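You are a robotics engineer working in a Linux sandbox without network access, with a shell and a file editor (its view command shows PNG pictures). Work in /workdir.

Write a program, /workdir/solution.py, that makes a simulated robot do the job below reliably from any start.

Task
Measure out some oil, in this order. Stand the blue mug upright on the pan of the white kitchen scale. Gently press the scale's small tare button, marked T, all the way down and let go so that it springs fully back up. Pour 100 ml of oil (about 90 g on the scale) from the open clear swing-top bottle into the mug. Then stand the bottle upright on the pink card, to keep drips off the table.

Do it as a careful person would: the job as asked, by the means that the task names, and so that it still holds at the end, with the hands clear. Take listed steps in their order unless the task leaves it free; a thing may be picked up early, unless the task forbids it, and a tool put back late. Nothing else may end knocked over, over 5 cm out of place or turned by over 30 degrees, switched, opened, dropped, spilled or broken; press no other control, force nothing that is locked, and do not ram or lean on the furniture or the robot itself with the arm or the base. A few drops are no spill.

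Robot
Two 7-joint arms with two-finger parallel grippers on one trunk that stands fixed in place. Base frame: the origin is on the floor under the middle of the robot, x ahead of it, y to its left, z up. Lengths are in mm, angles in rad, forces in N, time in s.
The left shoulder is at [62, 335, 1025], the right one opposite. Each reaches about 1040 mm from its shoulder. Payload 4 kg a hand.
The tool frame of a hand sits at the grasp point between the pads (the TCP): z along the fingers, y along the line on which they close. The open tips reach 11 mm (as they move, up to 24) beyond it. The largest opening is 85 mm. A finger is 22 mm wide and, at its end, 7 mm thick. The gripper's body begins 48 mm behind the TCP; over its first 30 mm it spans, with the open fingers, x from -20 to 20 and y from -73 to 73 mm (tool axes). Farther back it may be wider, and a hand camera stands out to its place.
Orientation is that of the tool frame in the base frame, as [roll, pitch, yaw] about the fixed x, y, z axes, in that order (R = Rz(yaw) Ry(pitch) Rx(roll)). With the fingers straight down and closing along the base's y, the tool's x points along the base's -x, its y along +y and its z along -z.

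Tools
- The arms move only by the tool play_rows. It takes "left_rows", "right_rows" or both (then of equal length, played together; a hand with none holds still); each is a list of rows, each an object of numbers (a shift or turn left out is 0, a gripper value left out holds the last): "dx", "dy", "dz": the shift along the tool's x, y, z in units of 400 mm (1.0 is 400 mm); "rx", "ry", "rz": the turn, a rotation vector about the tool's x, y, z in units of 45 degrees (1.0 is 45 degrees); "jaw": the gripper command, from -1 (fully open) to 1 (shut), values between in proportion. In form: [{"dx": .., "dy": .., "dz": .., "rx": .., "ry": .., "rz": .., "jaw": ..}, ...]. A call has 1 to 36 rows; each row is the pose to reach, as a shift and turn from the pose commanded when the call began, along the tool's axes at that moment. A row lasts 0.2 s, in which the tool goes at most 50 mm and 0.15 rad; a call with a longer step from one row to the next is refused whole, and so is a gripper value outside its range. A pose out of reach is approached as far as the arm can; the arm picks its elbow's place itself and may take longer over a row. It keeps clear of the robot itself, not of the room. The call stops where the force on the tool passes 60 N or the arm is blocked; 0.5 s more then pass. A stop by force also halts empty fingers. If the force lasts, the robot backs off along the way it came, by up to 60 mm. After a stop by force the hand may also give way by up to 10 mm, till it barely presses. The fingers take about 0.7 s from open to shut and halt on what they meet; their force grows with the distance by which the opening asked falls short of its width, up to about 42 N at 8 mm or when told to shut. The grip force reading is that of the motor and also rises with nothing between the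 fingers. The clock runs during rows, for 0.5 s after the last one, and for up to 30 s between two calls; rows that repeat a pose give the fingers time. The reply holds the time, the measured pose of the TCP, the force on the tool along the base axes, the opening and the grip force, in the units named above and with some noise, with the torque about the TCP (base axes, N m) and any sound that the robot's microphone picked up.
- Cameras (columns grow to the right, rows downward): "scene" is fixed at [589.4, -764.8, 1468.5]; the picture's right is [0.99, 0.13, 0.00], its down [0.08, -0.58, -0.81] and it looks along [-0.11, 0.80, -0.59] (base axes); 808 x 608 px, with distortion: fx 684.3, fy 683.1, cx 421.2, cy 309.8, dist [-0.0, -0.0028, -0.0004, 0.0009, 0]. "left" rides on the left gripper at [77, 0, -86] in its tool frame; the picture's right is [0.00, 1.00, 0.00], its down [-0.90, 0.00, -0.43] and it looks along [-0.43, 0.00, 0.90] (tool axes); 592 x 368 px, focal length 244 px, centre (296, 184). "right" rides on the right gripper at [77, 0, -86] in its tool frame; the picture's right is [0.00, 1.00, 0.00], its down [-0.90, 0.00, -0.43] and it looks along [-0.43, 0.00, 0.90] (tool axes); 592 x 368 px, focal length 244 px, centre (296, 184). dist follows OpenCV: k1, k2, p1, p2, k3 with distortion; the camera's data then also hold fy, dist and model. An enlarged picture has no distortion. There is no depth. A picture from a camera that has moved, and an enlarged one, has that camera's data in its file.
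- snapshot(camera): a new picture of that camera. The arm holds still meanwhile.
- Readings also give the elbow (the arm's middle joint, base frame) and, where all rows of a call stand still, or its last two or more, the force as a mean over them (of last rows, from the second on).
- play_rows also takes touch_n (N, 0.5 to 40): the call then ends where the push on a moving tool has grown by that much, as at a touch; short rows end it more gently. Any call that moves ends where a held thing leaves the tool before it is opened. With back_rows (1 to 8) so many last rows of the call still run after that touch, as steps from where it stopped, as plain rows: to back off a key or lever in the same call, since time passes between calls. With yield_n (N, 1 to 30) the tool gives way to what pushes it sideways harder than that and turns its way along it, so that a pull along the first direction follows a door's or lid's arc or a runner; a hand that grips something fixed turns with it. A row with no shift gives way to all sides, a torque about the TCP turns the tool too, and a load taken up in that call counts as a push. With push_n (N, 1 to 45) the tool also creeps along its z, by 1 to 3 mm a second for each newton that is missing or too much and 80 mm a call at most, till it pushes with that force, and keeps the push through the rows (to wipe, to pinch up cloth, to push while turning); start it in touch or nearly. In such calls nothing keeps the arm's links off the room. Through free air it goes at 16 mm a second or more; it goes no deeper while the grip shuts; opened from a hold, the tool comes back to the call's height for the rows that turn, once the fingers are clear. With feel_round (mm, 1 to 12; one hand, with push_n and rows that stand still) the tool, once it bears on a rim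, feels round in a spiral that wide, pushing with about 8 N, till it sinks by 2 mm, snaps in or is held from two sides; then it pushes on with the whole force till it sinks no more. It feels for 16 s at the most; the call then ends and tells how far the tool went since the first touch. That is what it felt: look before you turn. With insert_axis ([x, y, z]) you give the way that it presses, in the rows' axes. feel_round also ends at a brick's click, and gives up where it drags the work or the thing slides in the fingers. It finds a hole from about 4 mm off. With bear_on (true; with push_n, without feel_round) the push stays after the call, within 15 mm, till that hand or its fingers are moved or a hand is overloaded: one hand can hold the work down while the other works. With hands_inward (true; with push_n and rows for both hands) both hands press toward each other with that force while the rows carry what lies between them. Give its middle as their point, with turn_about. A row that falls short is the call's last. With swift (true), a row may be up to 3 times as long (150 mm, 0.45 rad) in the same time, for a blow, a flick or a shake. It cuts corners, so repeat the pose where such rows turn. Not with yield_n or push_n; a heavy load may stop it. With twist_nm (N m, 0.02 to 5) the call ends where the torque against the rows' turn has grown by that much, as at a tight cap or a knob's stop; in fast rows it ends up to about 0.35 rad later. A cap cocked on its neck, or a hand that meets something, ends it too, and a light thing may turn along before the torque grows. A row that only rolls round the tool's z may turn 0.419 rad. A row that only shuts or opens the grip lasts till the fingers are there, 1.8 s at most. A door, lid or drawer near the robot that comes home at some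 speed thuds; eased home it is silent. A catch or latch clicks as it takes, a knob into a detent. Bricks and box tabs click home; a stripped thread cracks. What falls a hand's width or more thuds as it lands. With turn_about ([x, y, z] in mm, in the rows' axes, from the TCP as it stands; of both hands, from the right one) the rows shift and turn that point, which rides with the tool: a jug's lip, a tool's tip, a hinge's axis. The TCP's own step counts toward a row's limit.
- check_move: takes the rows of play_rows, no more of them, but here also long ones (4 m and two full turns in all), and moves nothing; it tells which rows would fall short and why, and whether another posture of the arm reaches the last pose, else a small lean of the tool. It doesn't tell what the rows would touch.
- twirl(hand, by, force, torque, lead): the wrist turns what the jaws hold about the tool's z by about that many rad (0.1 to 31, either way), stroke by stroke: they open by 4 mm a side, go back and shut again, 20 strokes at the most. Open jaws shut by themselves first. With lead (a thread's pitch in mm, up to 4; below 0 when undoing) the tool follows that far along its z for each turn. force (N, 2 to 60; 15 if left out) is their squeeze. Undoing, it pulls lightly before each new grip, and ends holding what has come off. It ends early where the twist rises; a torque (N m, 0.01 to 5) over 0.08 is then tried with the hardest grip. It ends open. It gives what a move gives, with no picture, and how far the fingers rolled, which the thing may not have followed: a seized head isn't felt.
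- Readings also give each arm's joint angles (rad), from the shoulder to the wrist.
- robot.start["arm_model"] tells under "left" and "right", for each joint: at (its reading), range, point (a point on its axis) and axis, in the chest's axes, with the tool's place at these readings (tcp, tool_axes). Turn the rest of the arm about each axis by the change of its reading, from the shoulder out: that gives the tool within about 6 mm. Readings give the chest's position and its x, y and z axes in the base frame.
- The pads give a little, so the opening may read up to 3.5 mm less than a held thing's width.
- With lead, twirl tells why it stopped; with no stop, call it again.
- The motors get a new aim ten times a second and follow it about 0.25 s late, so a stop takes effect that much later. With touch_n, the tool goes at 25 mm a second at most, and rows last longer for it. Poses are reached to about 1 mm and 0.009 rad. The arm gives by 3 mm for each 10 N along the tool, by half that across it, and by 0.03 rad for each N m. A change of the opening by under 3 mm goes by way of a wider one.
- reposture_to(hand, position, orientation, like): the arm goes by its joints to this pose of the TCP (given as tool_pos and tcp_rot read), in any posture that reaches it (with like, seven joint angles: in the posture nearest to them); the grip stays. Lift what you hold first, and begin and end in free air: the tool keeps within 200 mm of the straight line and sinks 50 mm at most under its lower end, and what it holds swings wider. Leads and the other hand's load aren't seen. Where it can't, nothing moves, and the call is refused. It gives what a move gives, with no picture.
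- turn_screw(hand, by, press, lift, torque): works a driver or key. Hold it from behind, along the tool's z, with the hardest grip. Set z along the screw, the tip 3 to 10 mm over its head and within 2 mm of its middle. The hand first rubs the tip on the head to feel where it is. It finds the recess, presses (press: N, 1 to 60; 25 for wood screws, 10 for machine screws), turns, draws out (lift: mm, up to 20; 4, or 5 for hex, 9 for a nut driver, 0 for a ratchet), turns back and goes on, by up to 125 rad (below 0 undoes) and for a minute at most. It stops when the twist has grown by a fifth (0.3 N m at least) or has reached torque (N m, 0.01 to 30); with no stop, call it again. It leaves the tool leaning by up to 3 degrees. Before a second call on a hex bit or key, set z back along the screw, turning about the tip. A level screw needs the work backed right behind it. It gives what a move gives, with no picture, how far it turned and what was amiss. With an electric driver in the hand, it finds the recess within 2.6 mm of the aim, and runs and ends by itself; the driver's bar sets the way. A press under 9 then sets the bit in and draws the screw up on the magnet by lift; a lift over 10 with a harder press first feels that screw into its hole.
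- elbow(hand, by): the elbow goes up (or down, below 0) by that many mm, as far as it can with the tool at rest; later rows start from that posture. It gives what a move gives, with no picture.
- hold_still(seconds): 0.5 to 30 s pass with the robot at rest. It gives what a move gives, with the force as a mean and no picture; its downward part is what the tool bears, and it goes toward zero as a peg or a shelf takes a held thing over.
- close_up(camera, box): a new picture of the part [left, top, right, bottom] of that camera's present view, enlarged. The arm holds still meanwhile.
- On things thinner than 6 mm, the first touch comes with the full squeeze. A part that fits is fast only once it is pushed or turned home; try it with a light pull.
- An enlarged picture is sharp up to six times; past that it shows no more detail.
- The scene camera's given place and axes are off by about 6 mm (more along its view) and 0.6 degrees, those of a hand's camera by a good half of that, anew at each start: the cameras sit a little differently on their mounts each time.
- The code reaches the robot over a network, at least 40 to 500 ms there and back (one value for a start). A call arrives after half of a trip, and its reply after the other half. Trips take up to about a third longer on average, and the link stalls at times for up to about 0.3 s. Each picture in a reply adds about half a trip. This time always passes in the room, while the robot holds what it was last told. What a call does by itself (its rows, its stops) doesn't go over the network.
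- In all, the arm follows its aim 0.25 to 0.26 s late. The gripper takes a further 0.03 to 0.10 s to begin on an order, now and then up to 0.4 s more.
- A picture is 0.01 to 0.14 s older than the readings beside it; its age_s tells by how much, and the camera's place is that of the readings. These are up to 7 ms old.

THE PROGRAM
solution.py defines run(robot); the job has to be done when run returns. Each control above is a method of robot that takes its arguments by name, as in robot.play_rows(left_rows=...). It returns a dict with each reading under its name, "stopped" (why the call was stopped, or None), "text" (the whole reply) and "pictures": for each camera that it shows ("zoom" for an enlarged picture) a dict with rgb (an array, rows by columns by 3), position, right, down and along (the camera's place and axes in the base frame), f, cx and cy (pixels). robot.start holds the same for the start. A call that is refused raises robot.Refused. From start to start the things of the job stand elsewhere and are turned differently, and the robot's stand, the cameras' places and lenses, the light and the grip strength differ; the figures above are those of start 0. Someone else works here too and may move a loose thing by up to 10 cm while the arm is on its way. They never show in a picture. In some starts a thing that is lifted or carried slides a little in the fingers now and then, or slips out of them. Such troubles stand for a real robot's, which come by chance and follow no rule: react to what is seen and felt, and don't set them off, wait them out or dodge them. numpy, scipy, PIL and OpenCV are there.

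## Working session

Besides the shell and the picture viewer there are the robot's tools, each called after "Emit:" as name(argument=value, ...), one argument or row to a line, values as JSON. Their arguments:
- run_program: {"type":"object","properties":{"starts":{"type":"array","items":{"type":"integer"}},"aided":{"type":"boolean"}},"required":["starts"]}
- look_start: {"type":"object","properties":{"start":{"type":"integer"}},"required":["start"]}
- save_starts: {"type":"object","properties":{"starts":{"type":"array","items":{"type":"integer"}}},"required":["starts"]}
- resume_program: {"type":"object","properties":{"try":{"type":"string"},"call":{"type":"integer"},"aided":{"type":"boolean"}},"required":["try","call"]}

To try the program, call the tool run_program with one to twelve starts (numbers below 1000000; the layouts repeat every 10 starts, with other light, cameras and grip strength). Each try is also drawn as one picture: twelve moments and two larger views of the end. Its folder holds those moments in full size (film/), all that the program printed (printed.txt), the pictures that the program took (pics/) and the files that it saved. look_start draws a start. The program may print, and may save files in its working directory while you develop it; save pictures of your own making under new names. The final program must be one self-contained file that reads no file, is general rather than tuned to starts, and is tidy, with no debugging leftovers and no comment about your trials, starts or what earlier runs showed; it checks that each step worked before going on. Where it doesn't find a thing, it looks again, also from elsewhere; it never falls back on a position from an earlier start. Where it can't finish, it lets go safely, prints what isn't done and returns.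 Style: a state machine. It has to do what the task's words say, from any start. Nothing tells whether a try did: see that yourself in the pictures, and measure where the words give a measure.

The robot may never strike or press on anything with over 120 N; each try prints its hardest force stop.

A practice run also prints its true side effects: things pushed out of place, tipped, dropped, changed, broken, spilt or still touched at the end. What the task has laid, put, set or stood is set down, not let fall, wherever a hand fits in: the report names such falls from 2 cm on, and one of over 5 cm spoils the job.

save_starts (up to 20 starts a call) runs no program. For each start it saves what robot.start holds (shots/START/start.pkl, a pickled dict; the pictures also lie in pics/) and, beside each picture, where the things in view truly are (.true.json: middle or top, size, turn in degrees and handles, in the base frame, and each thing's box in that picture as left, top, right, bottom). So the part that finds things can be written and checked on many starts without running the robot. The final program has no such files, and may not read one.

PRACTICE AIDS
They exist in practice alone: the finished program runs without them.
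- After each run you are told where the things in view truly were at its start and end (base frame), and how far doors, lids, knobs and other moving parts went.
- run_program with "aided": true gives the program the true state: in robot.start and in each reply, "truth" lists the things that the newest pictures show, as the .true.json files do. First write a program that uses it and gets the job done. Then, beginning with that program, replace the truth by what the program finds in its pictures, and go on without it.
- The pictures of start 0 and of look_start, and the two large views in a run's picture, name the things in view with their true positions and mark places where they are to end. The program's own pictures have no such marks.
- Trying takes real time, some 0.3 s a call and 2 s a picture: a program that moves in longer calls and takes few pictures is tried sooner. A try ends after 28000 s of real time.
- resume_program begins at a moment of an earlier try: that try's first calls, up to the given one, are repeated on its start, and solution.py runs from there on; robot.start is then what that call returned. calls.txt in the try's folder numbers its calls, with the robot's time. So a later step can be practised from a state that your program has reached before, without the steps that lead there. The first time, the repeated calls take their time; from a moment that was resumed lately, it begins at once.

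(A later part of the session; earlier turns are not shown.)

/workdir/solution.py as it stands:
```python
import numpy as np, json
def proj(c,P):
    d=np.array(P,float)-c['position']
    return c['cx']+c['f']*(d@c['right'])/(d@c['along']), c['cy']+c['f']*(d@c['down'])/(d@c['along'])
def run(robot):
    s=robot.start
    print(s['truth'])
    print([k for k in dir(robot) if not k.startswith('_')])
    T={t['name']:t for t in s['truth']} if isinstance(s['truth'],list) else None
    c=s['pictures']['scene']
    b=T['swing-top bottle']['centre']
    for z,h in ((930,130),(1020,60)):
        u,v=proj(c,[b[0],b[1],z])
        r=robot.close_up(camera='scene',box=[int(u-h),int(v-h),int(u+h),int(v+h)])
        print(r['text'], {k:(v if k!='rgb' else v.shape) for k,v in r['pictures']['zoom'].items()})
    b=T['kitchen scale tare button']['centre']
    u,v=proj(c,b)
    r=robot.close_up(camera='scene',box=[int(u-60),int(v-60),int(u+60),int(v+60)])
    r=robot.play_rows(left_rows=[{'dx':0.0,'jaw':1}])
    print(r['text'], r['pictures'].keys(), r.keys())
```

View /workdir/tmp/h_right.png

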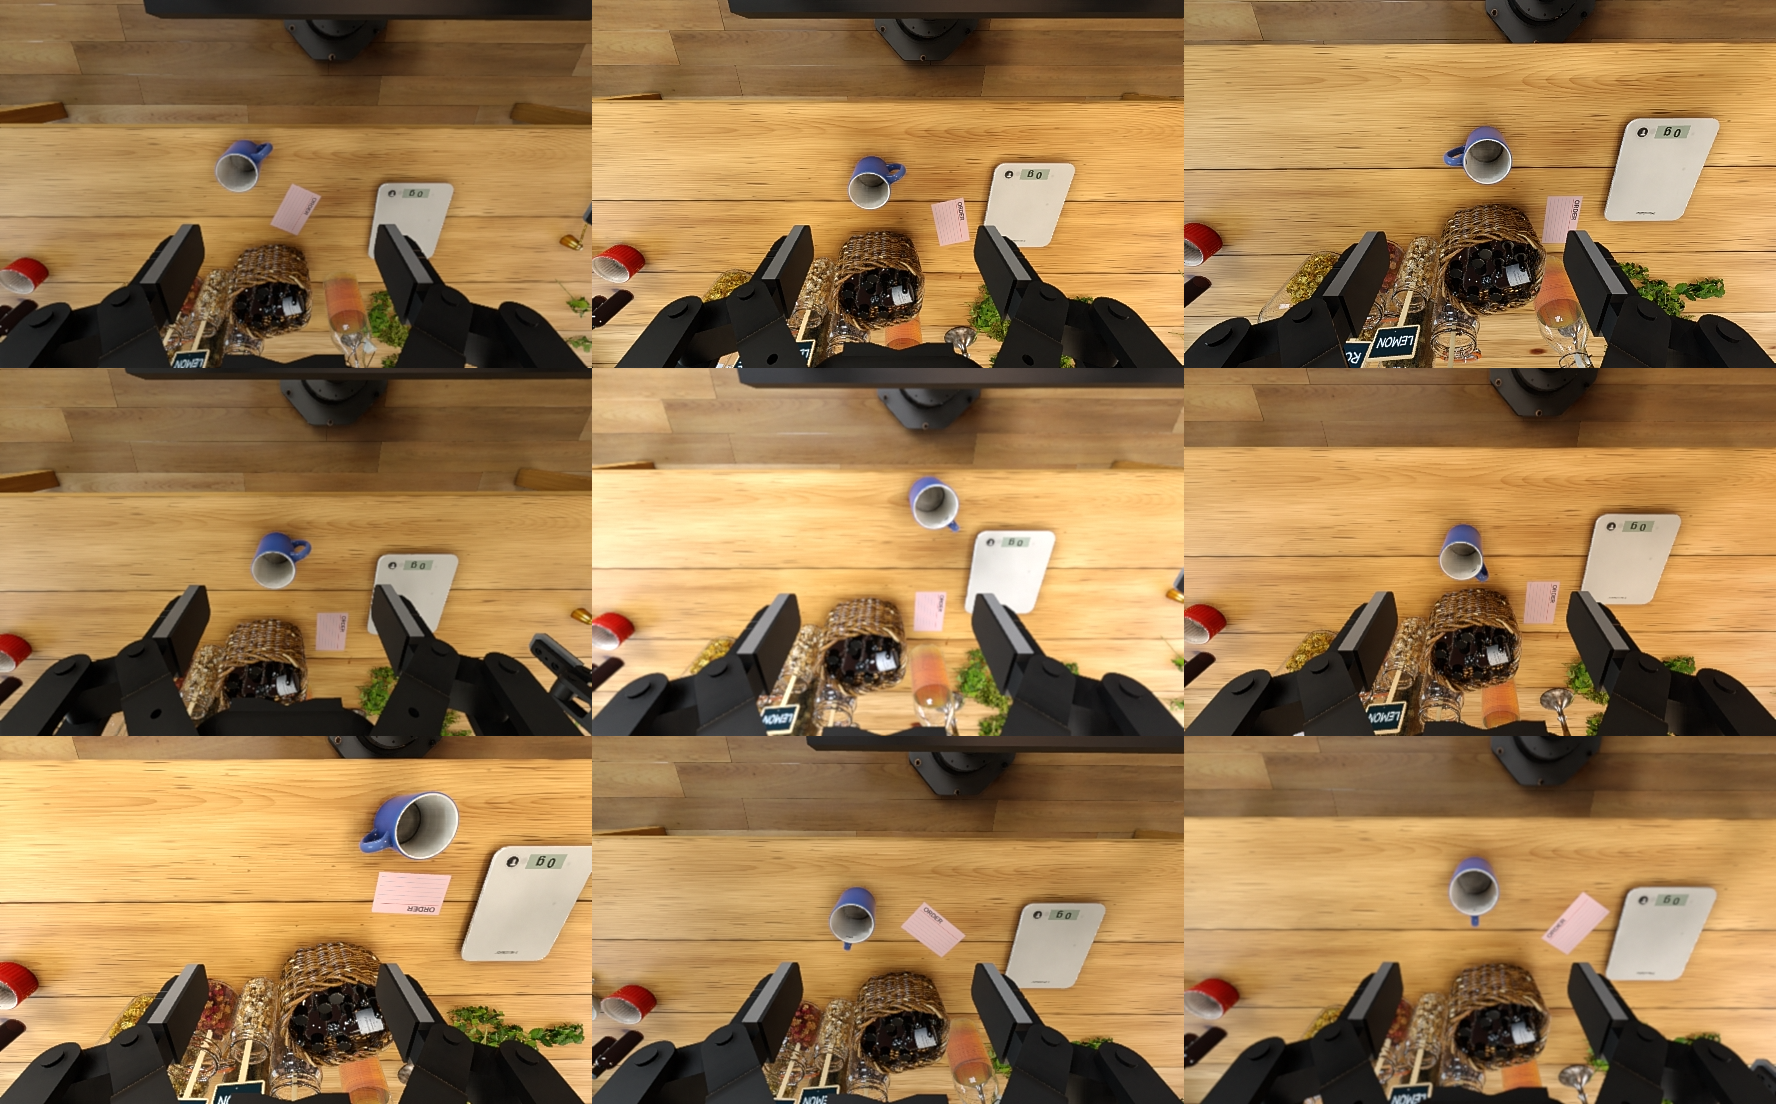

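```bash
cd /workdir; ls -R runs/002_start10 | head -60; cat runs/002_start10/calls.txt; head -c 3500 runs/002_start10/printed.txt
```

```text
runs/002_start10:
calls.txt
film
film.png
pics
printed.txt
solution.py

runs/002_start10/film:
00_0s.png
01_0s.png
02_0s.png
03_0s.png
04_0s.png
05_0s.png
06_2s.png
07_2s.png
08_2s.png
09_2s.png
10_2s.png
11_2s.png

runs/002_start10/pics:
000_left.json
000_left.png
000_right.json
000_right.png
000_scene.json
000_scene.png
001_zoom.json
001_zoom.png
002_zoom.json
002_zoom.png
003_zoom.json
003_zoom.png
1 0.1 s close_up
2 0.3 s close_up
3 0.5 s close_up
4 2.2 s play_rows
[{'name': 'mug', 'centre': [422.0, -268.0, 847.0], 'size': [116.0, 78.0, 95.0], 'yaw': 123.0, 'tilt': 0, 'foot_top_z': [800.0, 895.0], 'handles': [[393.0, -223.0, 855.0]]}, {'name': 'kitchen scale pan', 'top': [618.0, 100.0, 818.0], 'size': [146.0, 140.0], 'yaw': -90.0}, {'name': 'kitchen scale tare button', 'centre': [514.0, 45.0, 819.0], 'handles': [[514.0, 45.0, 821.0]], 'moves': 'slides', 'axis': [0.0, 0.0, -1.0], 'now': -0.0, 'shut_open': [0.0, 2.0]}, {'name': 'swing-top bottle', 'centre': [809.0, -47.0, 930.0], 'size': [97.0, 97.0, 260.0], 'yaw': 7.0, 'tilt': 0, 'foot_top_z': [800.0, 1060.0]}, {'name': 'order card', 'centre': [572.0, -176.0, 800.0], 'size': [127.0, 76.0, 0.0], 'yaw': -26.0, 'tilt': 0, 'foot_top_z': [800.0, 800.0]}, {'name': 'kitchen scale', 'centre': [600.0, 100.0, 809.0], 'size': [170.0, 220.0, 18.0], 'yaw': -90.0, 'tilt': 0, 'foot_top_z': [800.0, 818.0]}, {'name': 'bottle stopper', 'centre': [782.0, -21.0, 996.0], 'handles': [[780.0, -18.0, 995.0]], 'moves': 'turns', 'axis': [-0.7, -0.71, 0.0], 'pivot': [811.0, -49.0, 1018.0], 'now': 115.0, 'shut_open': [0.0, 115.0]}, {'name': 'wire lever', 'centre': [824.0, -62.0, 1017.0], 'handles': [[830.0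, -68.0, 1017.0]], 'moves': 'turns', 'axis': [0.7, 0.71, 0.0], 'pivot': [809.0, -47.0, 1026.0], 'now': 0.1, 'shut_open': [34.0, 0.0]}, {'name': 'bottle cap', 'centre': [707.0, -245.0, 913.0], 'size': [24.0, 24.0, 18.0], 'yaw': 3.0, 'tilt': 0, 'foot_top_z': [904.0, 922.0]}, {'name': 'dropper cap', 'centre': [705.0, -203.0, 875.0], 'size': [24.0, 24.0, 125.0], 'yaw': -117.0, 'tilt': 0, 'foot_top_z': [813.0, 937.0]}, {'name': 'dropper cap', 'centre': [733.0, -178.0, 875.0], 'size': [24.0, 24.0, 125.0], 'yaw': -134.0, 'tilt': 0, 'foot_top_z': [813.0, 937.0]}]
['Refused', 'start']
2.34 times; it has an f, cx and cy of its own {'position': array([ 867.3,  534.9, 1421.1]), 'right': array([-0.8881,  0.4597,  0.    ]), 'down': array([ 0.2565,  0.4955, -0.8298]), 'along': array([-0.3815, -0.7369, -0.558 ]), 'f': 1760.0, 'cx': 930.6, 'cy': 51.0, 'age_s': 0.113, 'rgb': (609, 808, 3)}
5.06 times; it has an f, cx and cy of its own {'position': array([ 867.3,  534.9, 1421.1]), 'right': array([-0.8881,  0.4597,  0.    ]), 'down': array([ 0.2565,  0.4955, -0.8298]), 'along': array([-0.3815, -0.7369, -0.558 ]), 'f': 3816.1, 'cx': 1626.6, 'cy': 140.9, 'age_s': 0.127, 'rgb': (609, 808, 3)}
t: 2.2
left_tool_pos: [455.1, 67.5, 1106.0]
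left_tcp_rot: [3.142, 0.0, 3.141]
left_ft_force: [0.1, 0.3, -0.2]
left_mean force: [0.16, 0.11, -0.02]
left_wrist_torque: [-0.02, -0.03, -0.02]
left_width: 0.0
left_grip_force: 26.8
left_joint angles: [0.426, 0.405, -0.26, 1.169, 0.101, 1.58, 2.475]
left_elbow: [213.3, 267.6, 1410.2]
right_tool_pos: [366.9, -277.6, 1153.3]
right_tcp_rot: [3.142, 0.0, 3.14]
right_ft_force: [-0.4, 0.7, 0.1]
right_mean force: [-0.05, -0.05, -0.03]
right_wrist_torque: [0.01, -0.01, 0.03]
right_width: 85.4
right_grip_force: 0.1
right_joint angles: [2.037, -0.503, 1.182, 1.548, 0.471, 1.773, 2.34]
right_elbow: [160.2, -502.5, 1398.0]
left joints allow a turn about the tool's z of: [0.698, -6.283]
chest position: [-0.0, -0.0, 1024.7]
chest axes: [[1.0, 0.0, 0.0], [0.0, 1.0, 0.0], [0.0, 0.0, 1.0]] dict_keys([]) dict_keys(['stopped', 'text', 't', 'left_tool_pos', 'left_tcp_rot', 'left_ft_force', 'left_mean force', 'left_wrist_torque', 'left_width', 'left_grip_force', 'left_joint angles', 'left_elbow', 'right_tool_pos', 'right_tcp_rot', 'right_ft_force', 'right_mean force', 'right_wrist_torqu
```

View /workdir/runs/002_start10/pics/001_zoom.png

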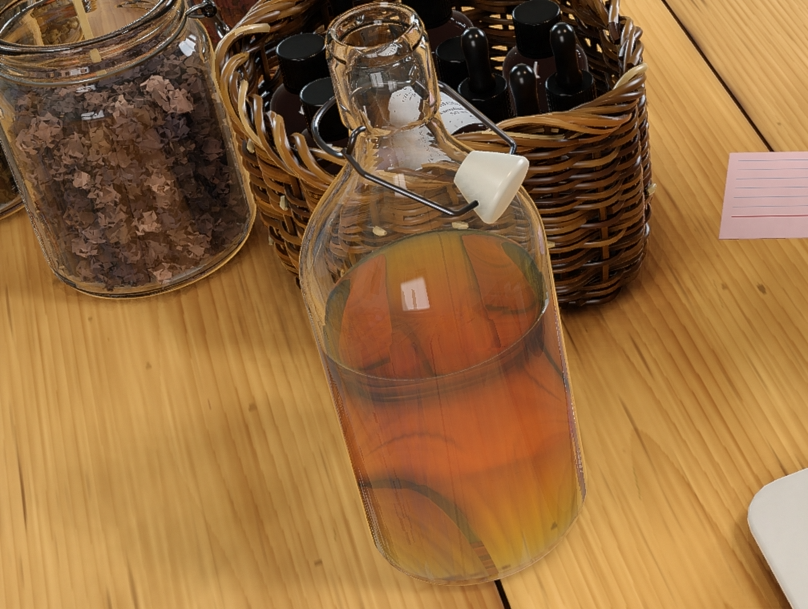

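View /workdir/runs/002_start10/pics/002_zoom.png

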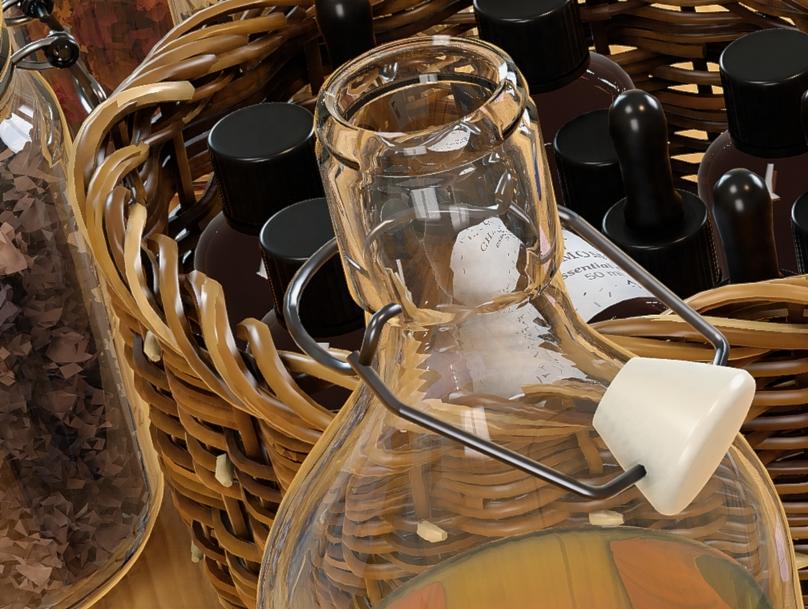

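View /workdir/runs/002_start10/pics/003_zoom.png

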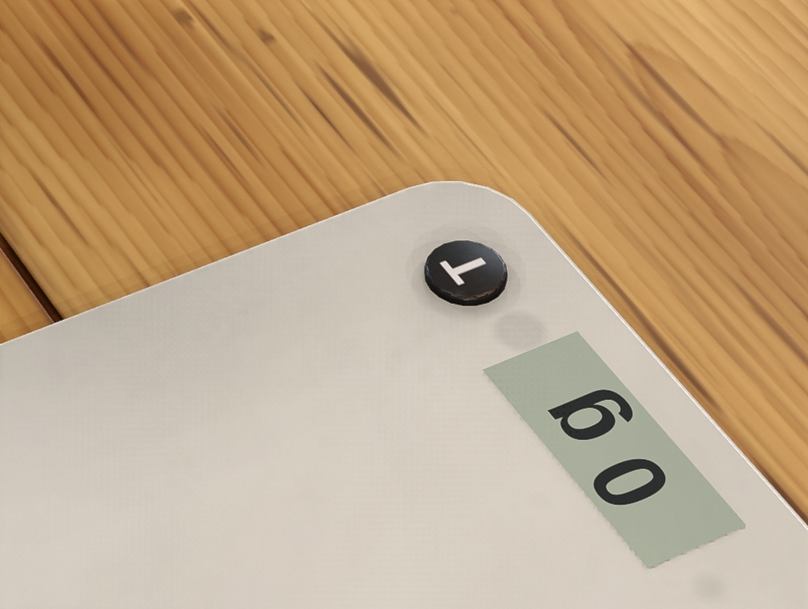

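View /workdir/runs/002_start10/film.png

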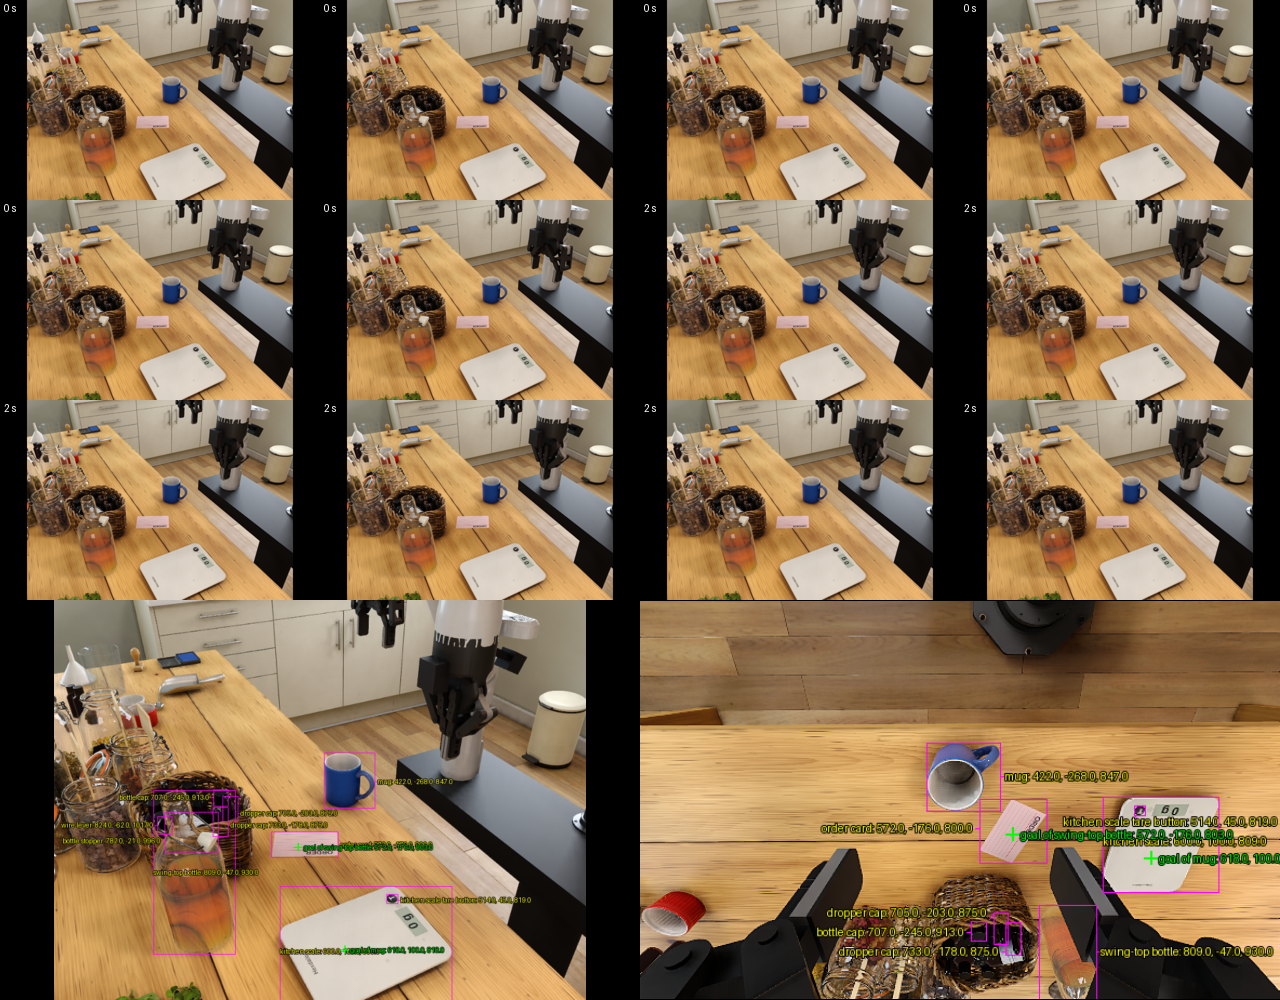

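```bash
mkdir -p /workdir/dev; cd /workdir/dev; cat > lib.py <<'E'
import numpy as np, json, time
from scipy.spatial.transform import Rotation as Rot
np.set_printoptions(precision=2,suppress=True,linewidth=160)
def unit(v):
    v=np.array(v,float); return v/np.linalg.norm(v)
def frame(z,x):
    z=unit(z); x=np.array(x,float); x=unit(x-z*(x@z)); return np.column_stack([x,np.cross(z,x),z])
def rot(axis,deg): return Rot.from_rotvec(unit(axis)*np.radians(deg)).as_matrix()
def proj(c,P):
    d=np.array(P,float)-c['position']
    return np.array([c['cx']+c['f']*(d@c['right'])/(d@c['along']), c['cy']+c['f']*(d@c['down'])/(d@c['along'])])
class Bot:
    def __init__(s,robot):
        s.r=robot; s.last=robot.start; s.cmd={}; s.T={}
        s.note(robot.start)
        for h in ('left','right'): s.cmd[h]=s.pose(h)
    def note(s,r):
        if 'left_tool_pos' in r: s.last=r
        for t in r.get('truth',[]) or []: s.T[t['name']]=t
        return r
    def pose(s,h):
        return np.array(s.last[h+'_tool_pos'],float), Rot.from_euler('xyz',s.last[h+'_tcp_rot']).as_matrix()
    def rows(s,h,poses,jaw=None):
        p0,R0=s.cmd[h]; out=[]
        for p,R in poses:
            d=R0.T@(p-p0)/400; w=Rot.from_matrix(R0.T@R).as_rotvec()/(np.pi/4)
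            row=dict(zip(('dx','dy','dz','rx','ry','rz'),map(float,(*d,*w))))
            if jaw is not None: row['jaw']=jaw
            out.append(row)
        return out
    def play(s,paths,jaw=None,**kw):
        n=len(next(iter(paths.values())))
        for i in range(0,n,36):
            a={h+'_rows':s.rows(h,p[i:i+36],jaw) for h,p in paths.items()}
            r=s.note(s.r.play_rows(**a,**kw))
            for h,p in paths.items():
                s.cmd[h]=p[i:i+36][-1]
                if r['stopped'] or 'push_n' in kw: s.cmd[h]=s.pose(h)
            if r['stopped']:
                print('STOP',r['stopped']); break
        return r
    def line(s,a,b,v=40,w=0.12,about=(0,0,0),n=None):
        (p0,R0),(p1,R1)=a,b; about=np.array(about,float)
        rv=Rot.from_matrix(R0.T@R1).as_rotvec()
        q0,q1=p0+R0@about,p1+R1@about
        if n is None: n=int(max(1,np.ceil((np.linalg.norm(q1-q0)+np.linalg.norm(np.cross(rv,about)))/v),np.ceil(np.linalg.norm(rv)/w)))
        out=[]
        for k in range(1,n+1):
            R=R0@Rot.from_rotvec(rv*k/n).as_matrix()
            out.append((q0+(q1-q0)*k/n-R@about,R))
        return out
    def go(s,h,p,R=None,v=40,w=0.12,about=(0,0,0),hold=0,**kw):
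        R=s.cmd[h][1] if R is None else R
        path=s.line(s.cmd[h],(np.array(p,float),R),v,w,about)
        return s.play({h:path+[path[-1]]*hold},**kw)
    def jaw(s,h,j): return s.play({h:[s.cmd[h]]},jaw=j)
    def show(s,h,tag=''):
        r=s.last; p,R=s.pose(h); pc,Rc=s.cmd[h]
        print(f"[{tag}] t={r['t']} {h} p={p} err={p-pc} rerr={np.degrees(Rot.from_matrix(R@Rc.T).as_rotvec())} F={r.get(h+'_mean force',r[h+'_ft_force'])} M={r[h+'_wrist_torque']} w={r[h+'_width']} g={r[h+'_grip_force']} q={r[h+'_joint angles']} el={r[h+'_elbow']}")
    def snap(s,c): return s.note(s.r.snapshot(camera=c))['pictures'][c]
    def zoom(s,cam,c,P,mm):
        u,v=proj(c,P); h=mm*c['f']/((np.array(P)-c['position'])@c['along'])
        H,W=c['rgb'].shape[:2]
        box=[int(max(0,u-h)),int(max(0,v-h)),int(min(W,u+h)),int(min(H,v+h))]
        return s.note(s.r.close_up(camera=cam,box=box))['pictures']['zoom']
    def tell(s,*names):
        for n in names:
            t=s.T.get(n,{}); print('   ',n,{k:t[k] for k in ('centre','yaw','tilt','foot_top_z','now','handles') if k in t},{k:v for k,v in t.items() if k not in ('centre','yaw','tilt','foot_top_z','now','handles','name','size','moves','axis','pivot','shut_open')})
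DOWN=frame([0,0,-1],[-1,0,0])
E
cat > mk.sh <<'E'
#!/bin/bash
cat /workdir/dev/lib.py /workdir/dev/$1 > /workdir/solution.py
E
chmod +x mk.sh
cat > e1.py <<'E'
def run(robot):
    b=Bot(robot)
    B=np.array(b.T['swing-top bottle']['centre'])
    b.go('left',[350,330,1250]); b.show('left')
    # survey from above
    R=rot([0,1,0],-25)@DOWN
    R2=rot([0,1,0],-50)@DOWN
    b.go('right',[600,-200,1280],R); b.show('right')
    c=b.snap('right')
    b.go('right',[750,-200,1280],R); b.show('right')
    c=b.snap('right')
    # level view of the bottle, camera up
    H=frame([1,0,0],[0,0,1])
    print(robot.check_move(right_rows=b.rows('right',[(np.array([B[0]-200,B[1],1100]),H)]))['text'])
    H2=frame([1,0,0],[0,0,-1])
    print(robot.check_move(right_rows=b.rows('right',[(np.array([B[0]-200,B[1],1100]),H2)]))['text'])
    b.go('right',[500,B[1],1100],H2); b.show('right')
    b.go('right',[B[0]-180,B[1],1060],H2); b.show('right')
    c=b.snap('right')
    b.zoom('right',c,[B[0],B[1],1000],90)
    b.zoom('right',c,[B[0],B[1],1035],40)
    b.snap('scene')
E
./mk.sh e1.py
```

```text
(no output)
```

Emit:
run_program(
  starts=[10],
  aided=true,
)

```text
start 10: the program ran to its end; ended at 14 s after 13 calls; force stops 0; side effects: none; picture: runs/003_start10/film.png
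truly, at the start (base frame, mm): mug middle [422.0, -268.0, 847.0], turned 123.0 degrees; kitchen scale pan top [618.0, 100.0, 818.0], turned -90.0 degrees; kitchen scale tare button middle [514.0, 45.0, 819.0], slid to -0.0 (shut 0.0, open 2.0); swing-top bottle middle [809.0, -47.0, 930.0], turned 7.0 degrees; order card middle [572.0, -176.0, 800.0], turned -26.0 degrees; kitchen scale middle [600.0, 100.0, 809.0], turned -90.0 degrees; bottle stopper middle [782.0, -21.0, 996.0], turned to 115.0 degrees (shut 0.0, open 115.0); wire lever middle [824.0, -62.0, 1017.0], turned to 0.1 degrees (shut 34.0, open 0.0); bottle cap middle [707.0, -245.0, 913.0], turned 3.0 degrees; dropper cap middle [705.0, -203.0, 875.0], turned -117.0 degrees; dropper cap middle [733.0, -178.0, 875.0], turned -134.0 degrees
truly, at the end (base frame, mm): mug middle [422.0, -268.0, 847.0], turned 123.0 degrees; kitchen scale pan top [618.0, 100.0, 818.0], turned -90.0 degrees; kitchen scale tare button middle [514.0, 45.0, 819.0], slid to -0.0 (shut 0.0, open 2.0); swing-top bottle middle [809.0, -47.0, 930.0], turned 7.0 degrees; order card middle [572.0, -176.0, 800.0], turned -26.0 degrees; bottle stopper middle [782.0, -21.0, 996.0], turned to 115.0 degrees (shut 0.0, open 115.0); dropper cap middle [705.0, -203.0, 875.0], turned -117.0 degrees; dropper cap middle [733.0, -178.0, 875.0], turned -134.0 degrees; kitchen scale middle [600.0, 100.0, 809.0], turned -90.0 degrees; wire lever middle [824.0, -62.0, 1017.0], turned to 0.1 degrees (shut 34.0, open 0.0); bottle cap middle [707.0, -245.0, 913.0], turned 3.0 degrees; dropper bottle middle [705.0, -203.0, 853.0], turned -117.0 degrees; dropper cap middle [745.0, -220.0, 875.0], turned 73.0 degrees; dropper bottle middle [733.0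, -178.0, 853.0], turned -134.0 degrees; oil bottle middle [782.0, -203.0, 904.0], turned -161.0 degrees; oil bottle middle [707.0, -245.0, 863.0], turned 3.0 degrees
truly, parts that move: kitchen scale tare button slides from 0 (shut) to 2 (open) mm: -0 at the start, -0 to -0 on the way, -0 at the end; bottle stopper turns from 0 (shut) to 115 (open) degrees: 115 at the start, 115 to 115 on the way, 115 at the end; wire lever turns from 34 (shut) to 0 (open) degrees: 0.1 at the start, 0.1 to 0.1 on the way, 0.1 at the end
[] t=4.3 left p=[ 346.8  330.2 1251.1] err=[-3.2  0.2  1.1] rerr=[-0.18 -0.29 -0.06] F=[-0.7, -0.9, -0.5] M=[0.0, 0.0, -0.02] w=85.1 g=0.1 q=[-1.222, 0.339, -1.819, 1.187, 0.361, 2.007, 2.693] el=[93.2, 459.4, 1423.4]
[] t=6.4 right p=[ 600.5 -200.5 1280.5] err=[ 0.5 -0.5  0.5] rerr=[-0.19  0.19  0.23] F=[0.6, 1.3, -0.1] M=[-0.01, -0.03, -0.03] w=85.4 g=0.1 q=[2.894, -0.567, 1.726, 0.754, 0.977, 1.815, 2.56] el=[278.2, -368.8, 1383.1]
[] t=8.0 right p=[ 646.4 -200.5 1280.5] err=[-103.6   -0.5    0.5] rerr=[ 0.19 -0.38  0.18] F=[-1.1, 0.4, -0.5] M=[0.01, -0.01, -0.02] w=85.4 g=0.1 q=[3.049, -0.679, 1.691, 0.524, 1.196, 1.876, 2.663] el=[318.0, -341.8, 1354.4]
right hand would fall short: row 1 (row 1: the arm would meet the robot's body; short by 4.0 mm and 0.052 rad; another posture of the arm reaches the last pose)
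right hand would fall short: row 1 (row 1: joint 1 at its end (1 is at the shoulder); short by 55.0 mm and 0.227 rad; another posture of the arm reaches the last pose)
[] t=12.1 right p=[ 397.5  -46.9 1099.8] err=[-102.5    0.1   -0.2] rerr=[ 0.17 -0.14  0.11] F=[-0.3, -0.6, -0.5] M=[0.01, 0.0, 0.06] w=85.4 g=0.0 q=[2.093, 0.593, 0.857, 2.391, 1.676, 1.087, 0.251] el=[-51.8, -121.1, 1373.1]
[] t=13.6 right p=[ 524.8  -47.7 1059.7] err=[-104.2   -0.7   -0.3] rerr=[ 0.08 -0.26  0.11] F=[-0.1, 0.3, 0.7] M=[-0.02, 0.0, -0.04] w=85.4 g=0.1 q=[1.583, 0.738, 0.726, 2.292, 2.087, 1.054, -0.028] el=[65.1, -42.0, 1331.9]
```

```bash
cd /workdir; ls runs/003_start10/pics; cat > dev/mont.py <<'E'
import sys,cv2,numpy as np
out=sys.argv[1]; cols=int(sys.argv[2]); fs=sys.argv[3:]
ims=[cv2.imread(f) for f in fs]
W=max(i.shape[1] for i in ims); H=max(i.shape[0] for i in ims)
if W*cols>1800: 
    s=1800/(W*cols)
else: s=1
W=int(W*s);H=int(H*s)
cells=[]
for f,i in zip(fs,ims):
    k=min(W/i.shape[1],H/i.shape[0]); j=cv2.resize(i,None,fx=k,fy=k,interpolation=cv2.INTER_AREA if k<1 else cv2.INTER_CUBIC)[:H,:W]
    c=np.zeros((H,W,3),np.uint8); c[:j.shape[0],:j.shape[1]]=j
    lab='/'.join(f.split('/')[-3::2]) if f.count('/')>=2 else f
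    cv2.putText(c,lab,(4,14),0,0.45,(0,0,0),3);cv2.putText(c,lab,(4,14),0,0.45,(0,255,255),1); cells.append(c)
while len(cells)%cols: cells.append(np.zeros((H,W,3),np.uint8))
cv2.imwrite(out,np.vstack([np.hstack(cells[i:i+cols]) for i in range(0,len(cells),cols)]))
E
python3 dev/mont.py tmp/a.png 2 $(ls runs/003_start10/pics/*.png | grep -v 000_)
```

```text
000_left.json
000_left.png
000_right.json
000_right.png
000_scene.json
000_scene.png
004_right.json
004_right.png
006_right.json
006_right.png
012_right.json
012_right.png
013_zoom.json
013_zoom.png
014_zoom.json
014_zoom.png
015_scene.json
015_scene.png
```

View /workdir/tmp/a.png

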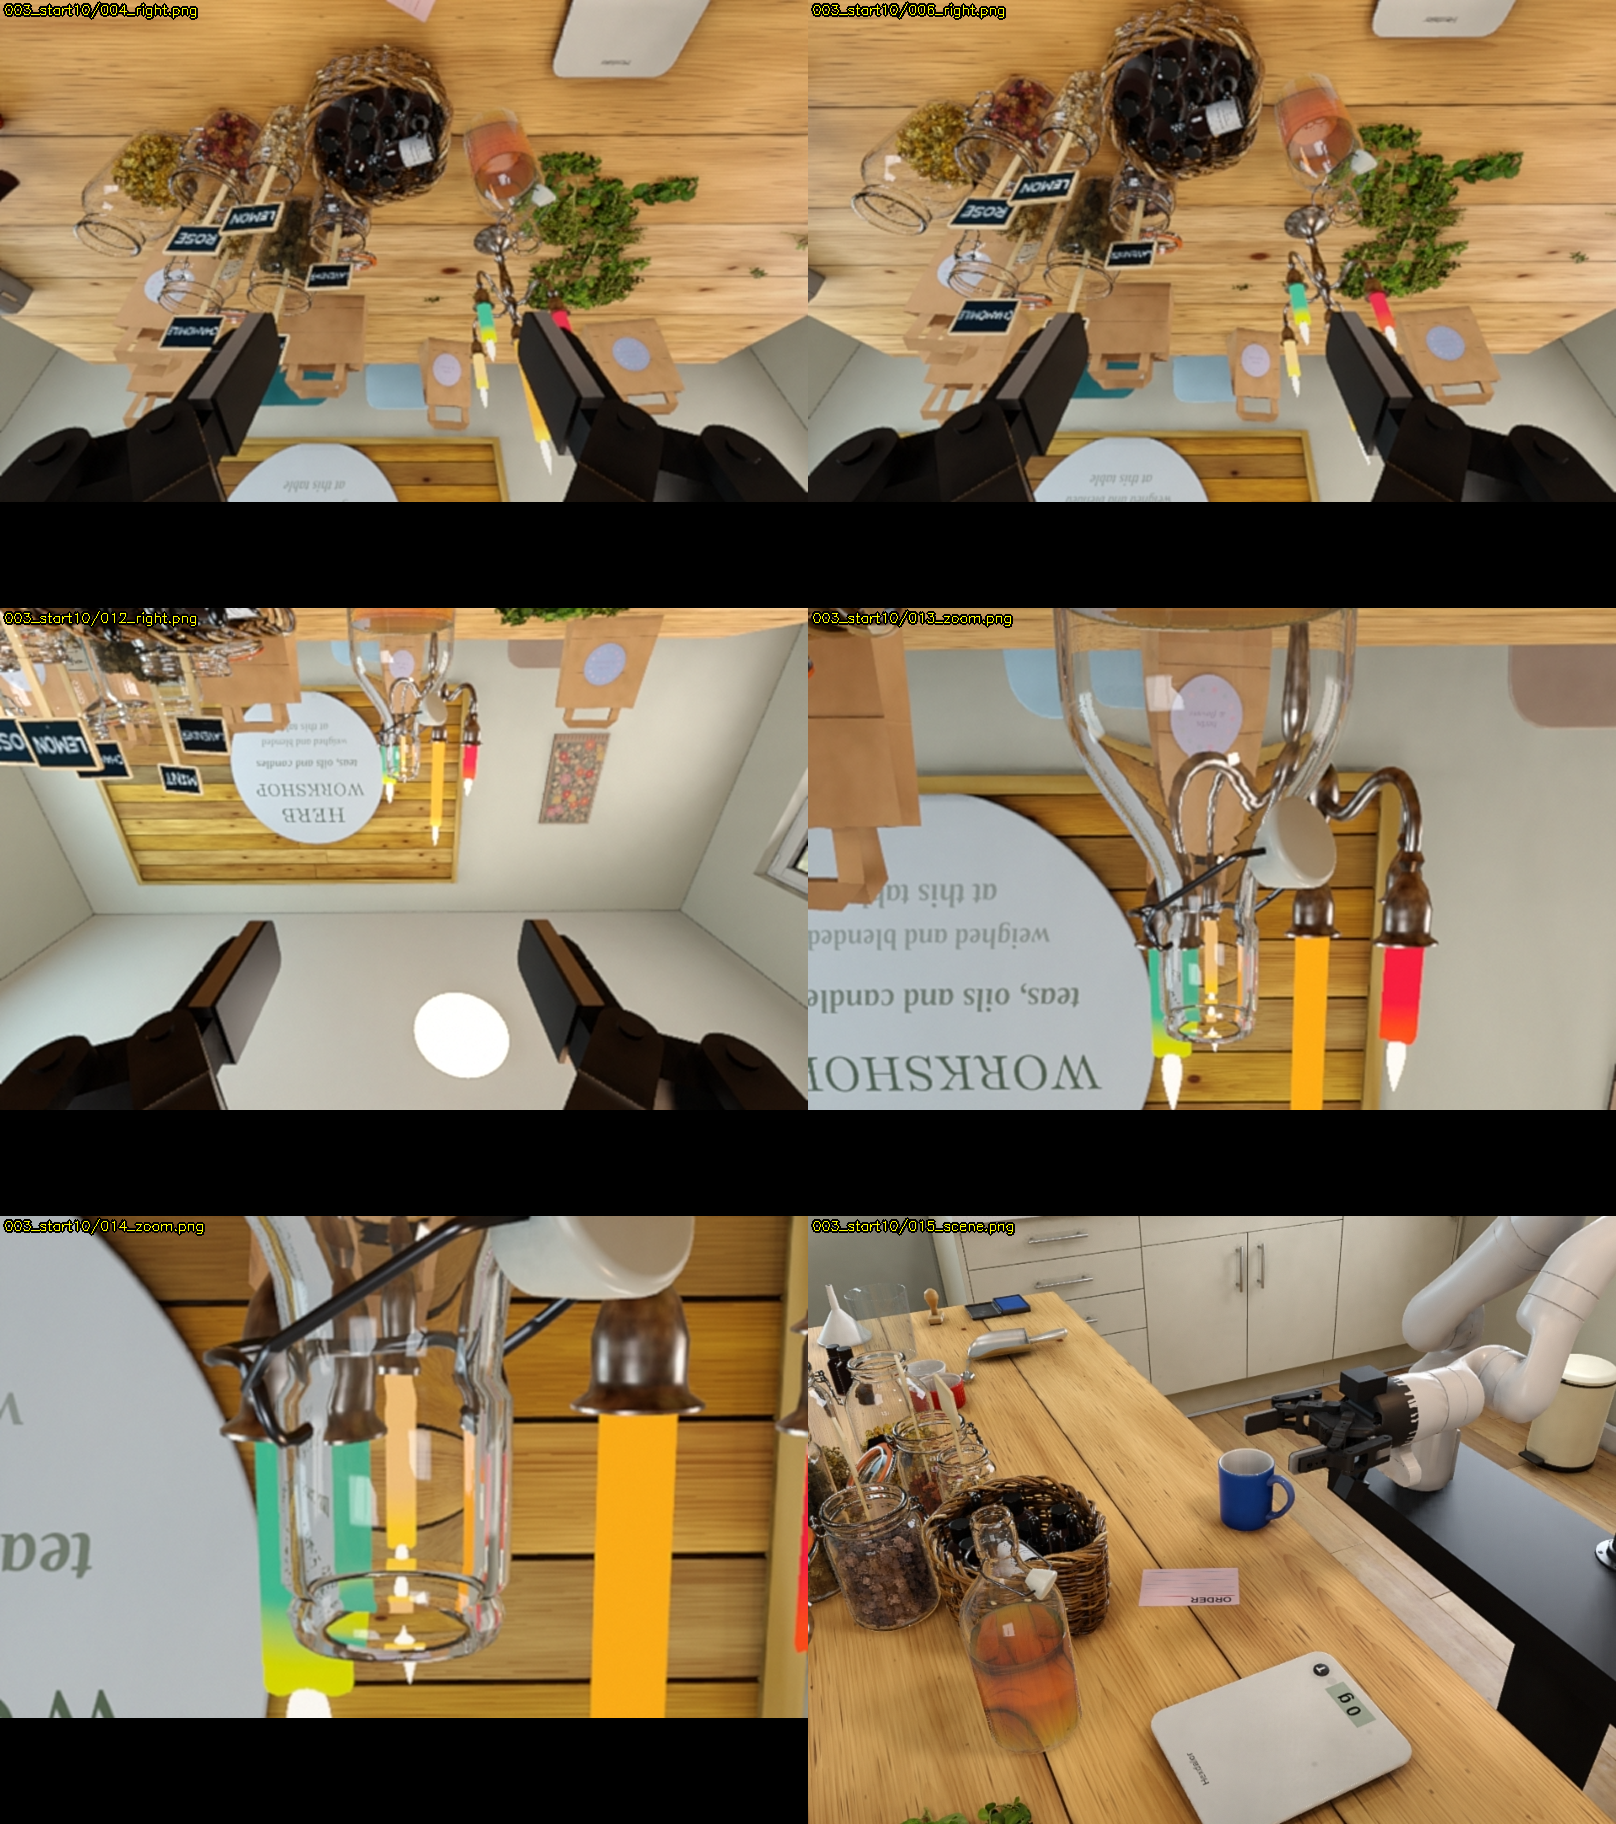

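```bash
cd /workdir; cat > dev/cam.py <<'E'
import json,cv2,numpy as np
def load(f):
    c=json.load(open(f.replace('.png','.json')))
    for k in ('position','right','down','along'): c[k]=np.array(c[k])
    c['rgb']=cv2.imread(f)[...,::-1].copy(); return c
def proj(c,P):
    d=np.array(P,float)-c['position']; z=d@c['along']
    return np.stack([c['cx']+c['f']*(d@c['right'])/z, c['cy']+c['f']*(d@c['down'])/z],-1)
def ray(c,u,v):
    d=c['along']+c['right']*(u-c['cx'])/c['f']+c['down']*(v-c['cy'])/c['f']; return d/np.linalg.norm(d)
def onz(c,u,v,z):
    d=ray(c,u,v); return c['position']+d*(z-c['position'][2])/d[2]
E
python3 - <<'E'
import sys; sys.path.insert(0,'dev')
from cam import *
# rectify to the vertical plane through the bottle axis, normal to the view
outs=[]
for f,zr in (('runs/003_start10/pics/013_zoom.png',(910,1070)),('runs/003_start10/pics/014_zoom.png',(990,1070)),('runs/002_start10/pics/001_zoom.png',(790,1070))):
    c=load(f); B=np.array([809,-47,0.]); d=B-c['position']; d[2]=0; d/=np.linalg.norm(d); s=np.array([d[1],-d[0],0])
    k=900/(zr[1]-zr[0]); W=600
    uu,vv=np.meshgrid(np.arange(W),np.arange(900))
    P=B+s*((uu-W/2)/k)[...,None]+np.array([0,0,1])*(zr[1]-vv/k)[...,None]
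    m=proj(c,P).astype(np.float32)
    im=cv2.remap(c['rgb'][...,::-1],m[...,0],m[...,1],cv2.INTER_CUBIC)
    for z in range(zr[0],zr[1],10):
        y=int((zr[1]-z)*k); cv2.line(im,(0,y),(25,y),(0,0,255),1); cv2.line(im,(W//2-8,y),(W//2+8,y),(0,0,255),1); cv2.putText(im,str(z-800),(28,y+4),0,0.45,(0,0,255),1)
        for x in range(-60,61,10): cv2.circle(im,(int(W/2+x*k),y),1,(255,0,0),-1)
    outs.append(im)
cv2.imwrite('tmp/a.png',np.hstack(outs))
E
```

```text
(no output)
```

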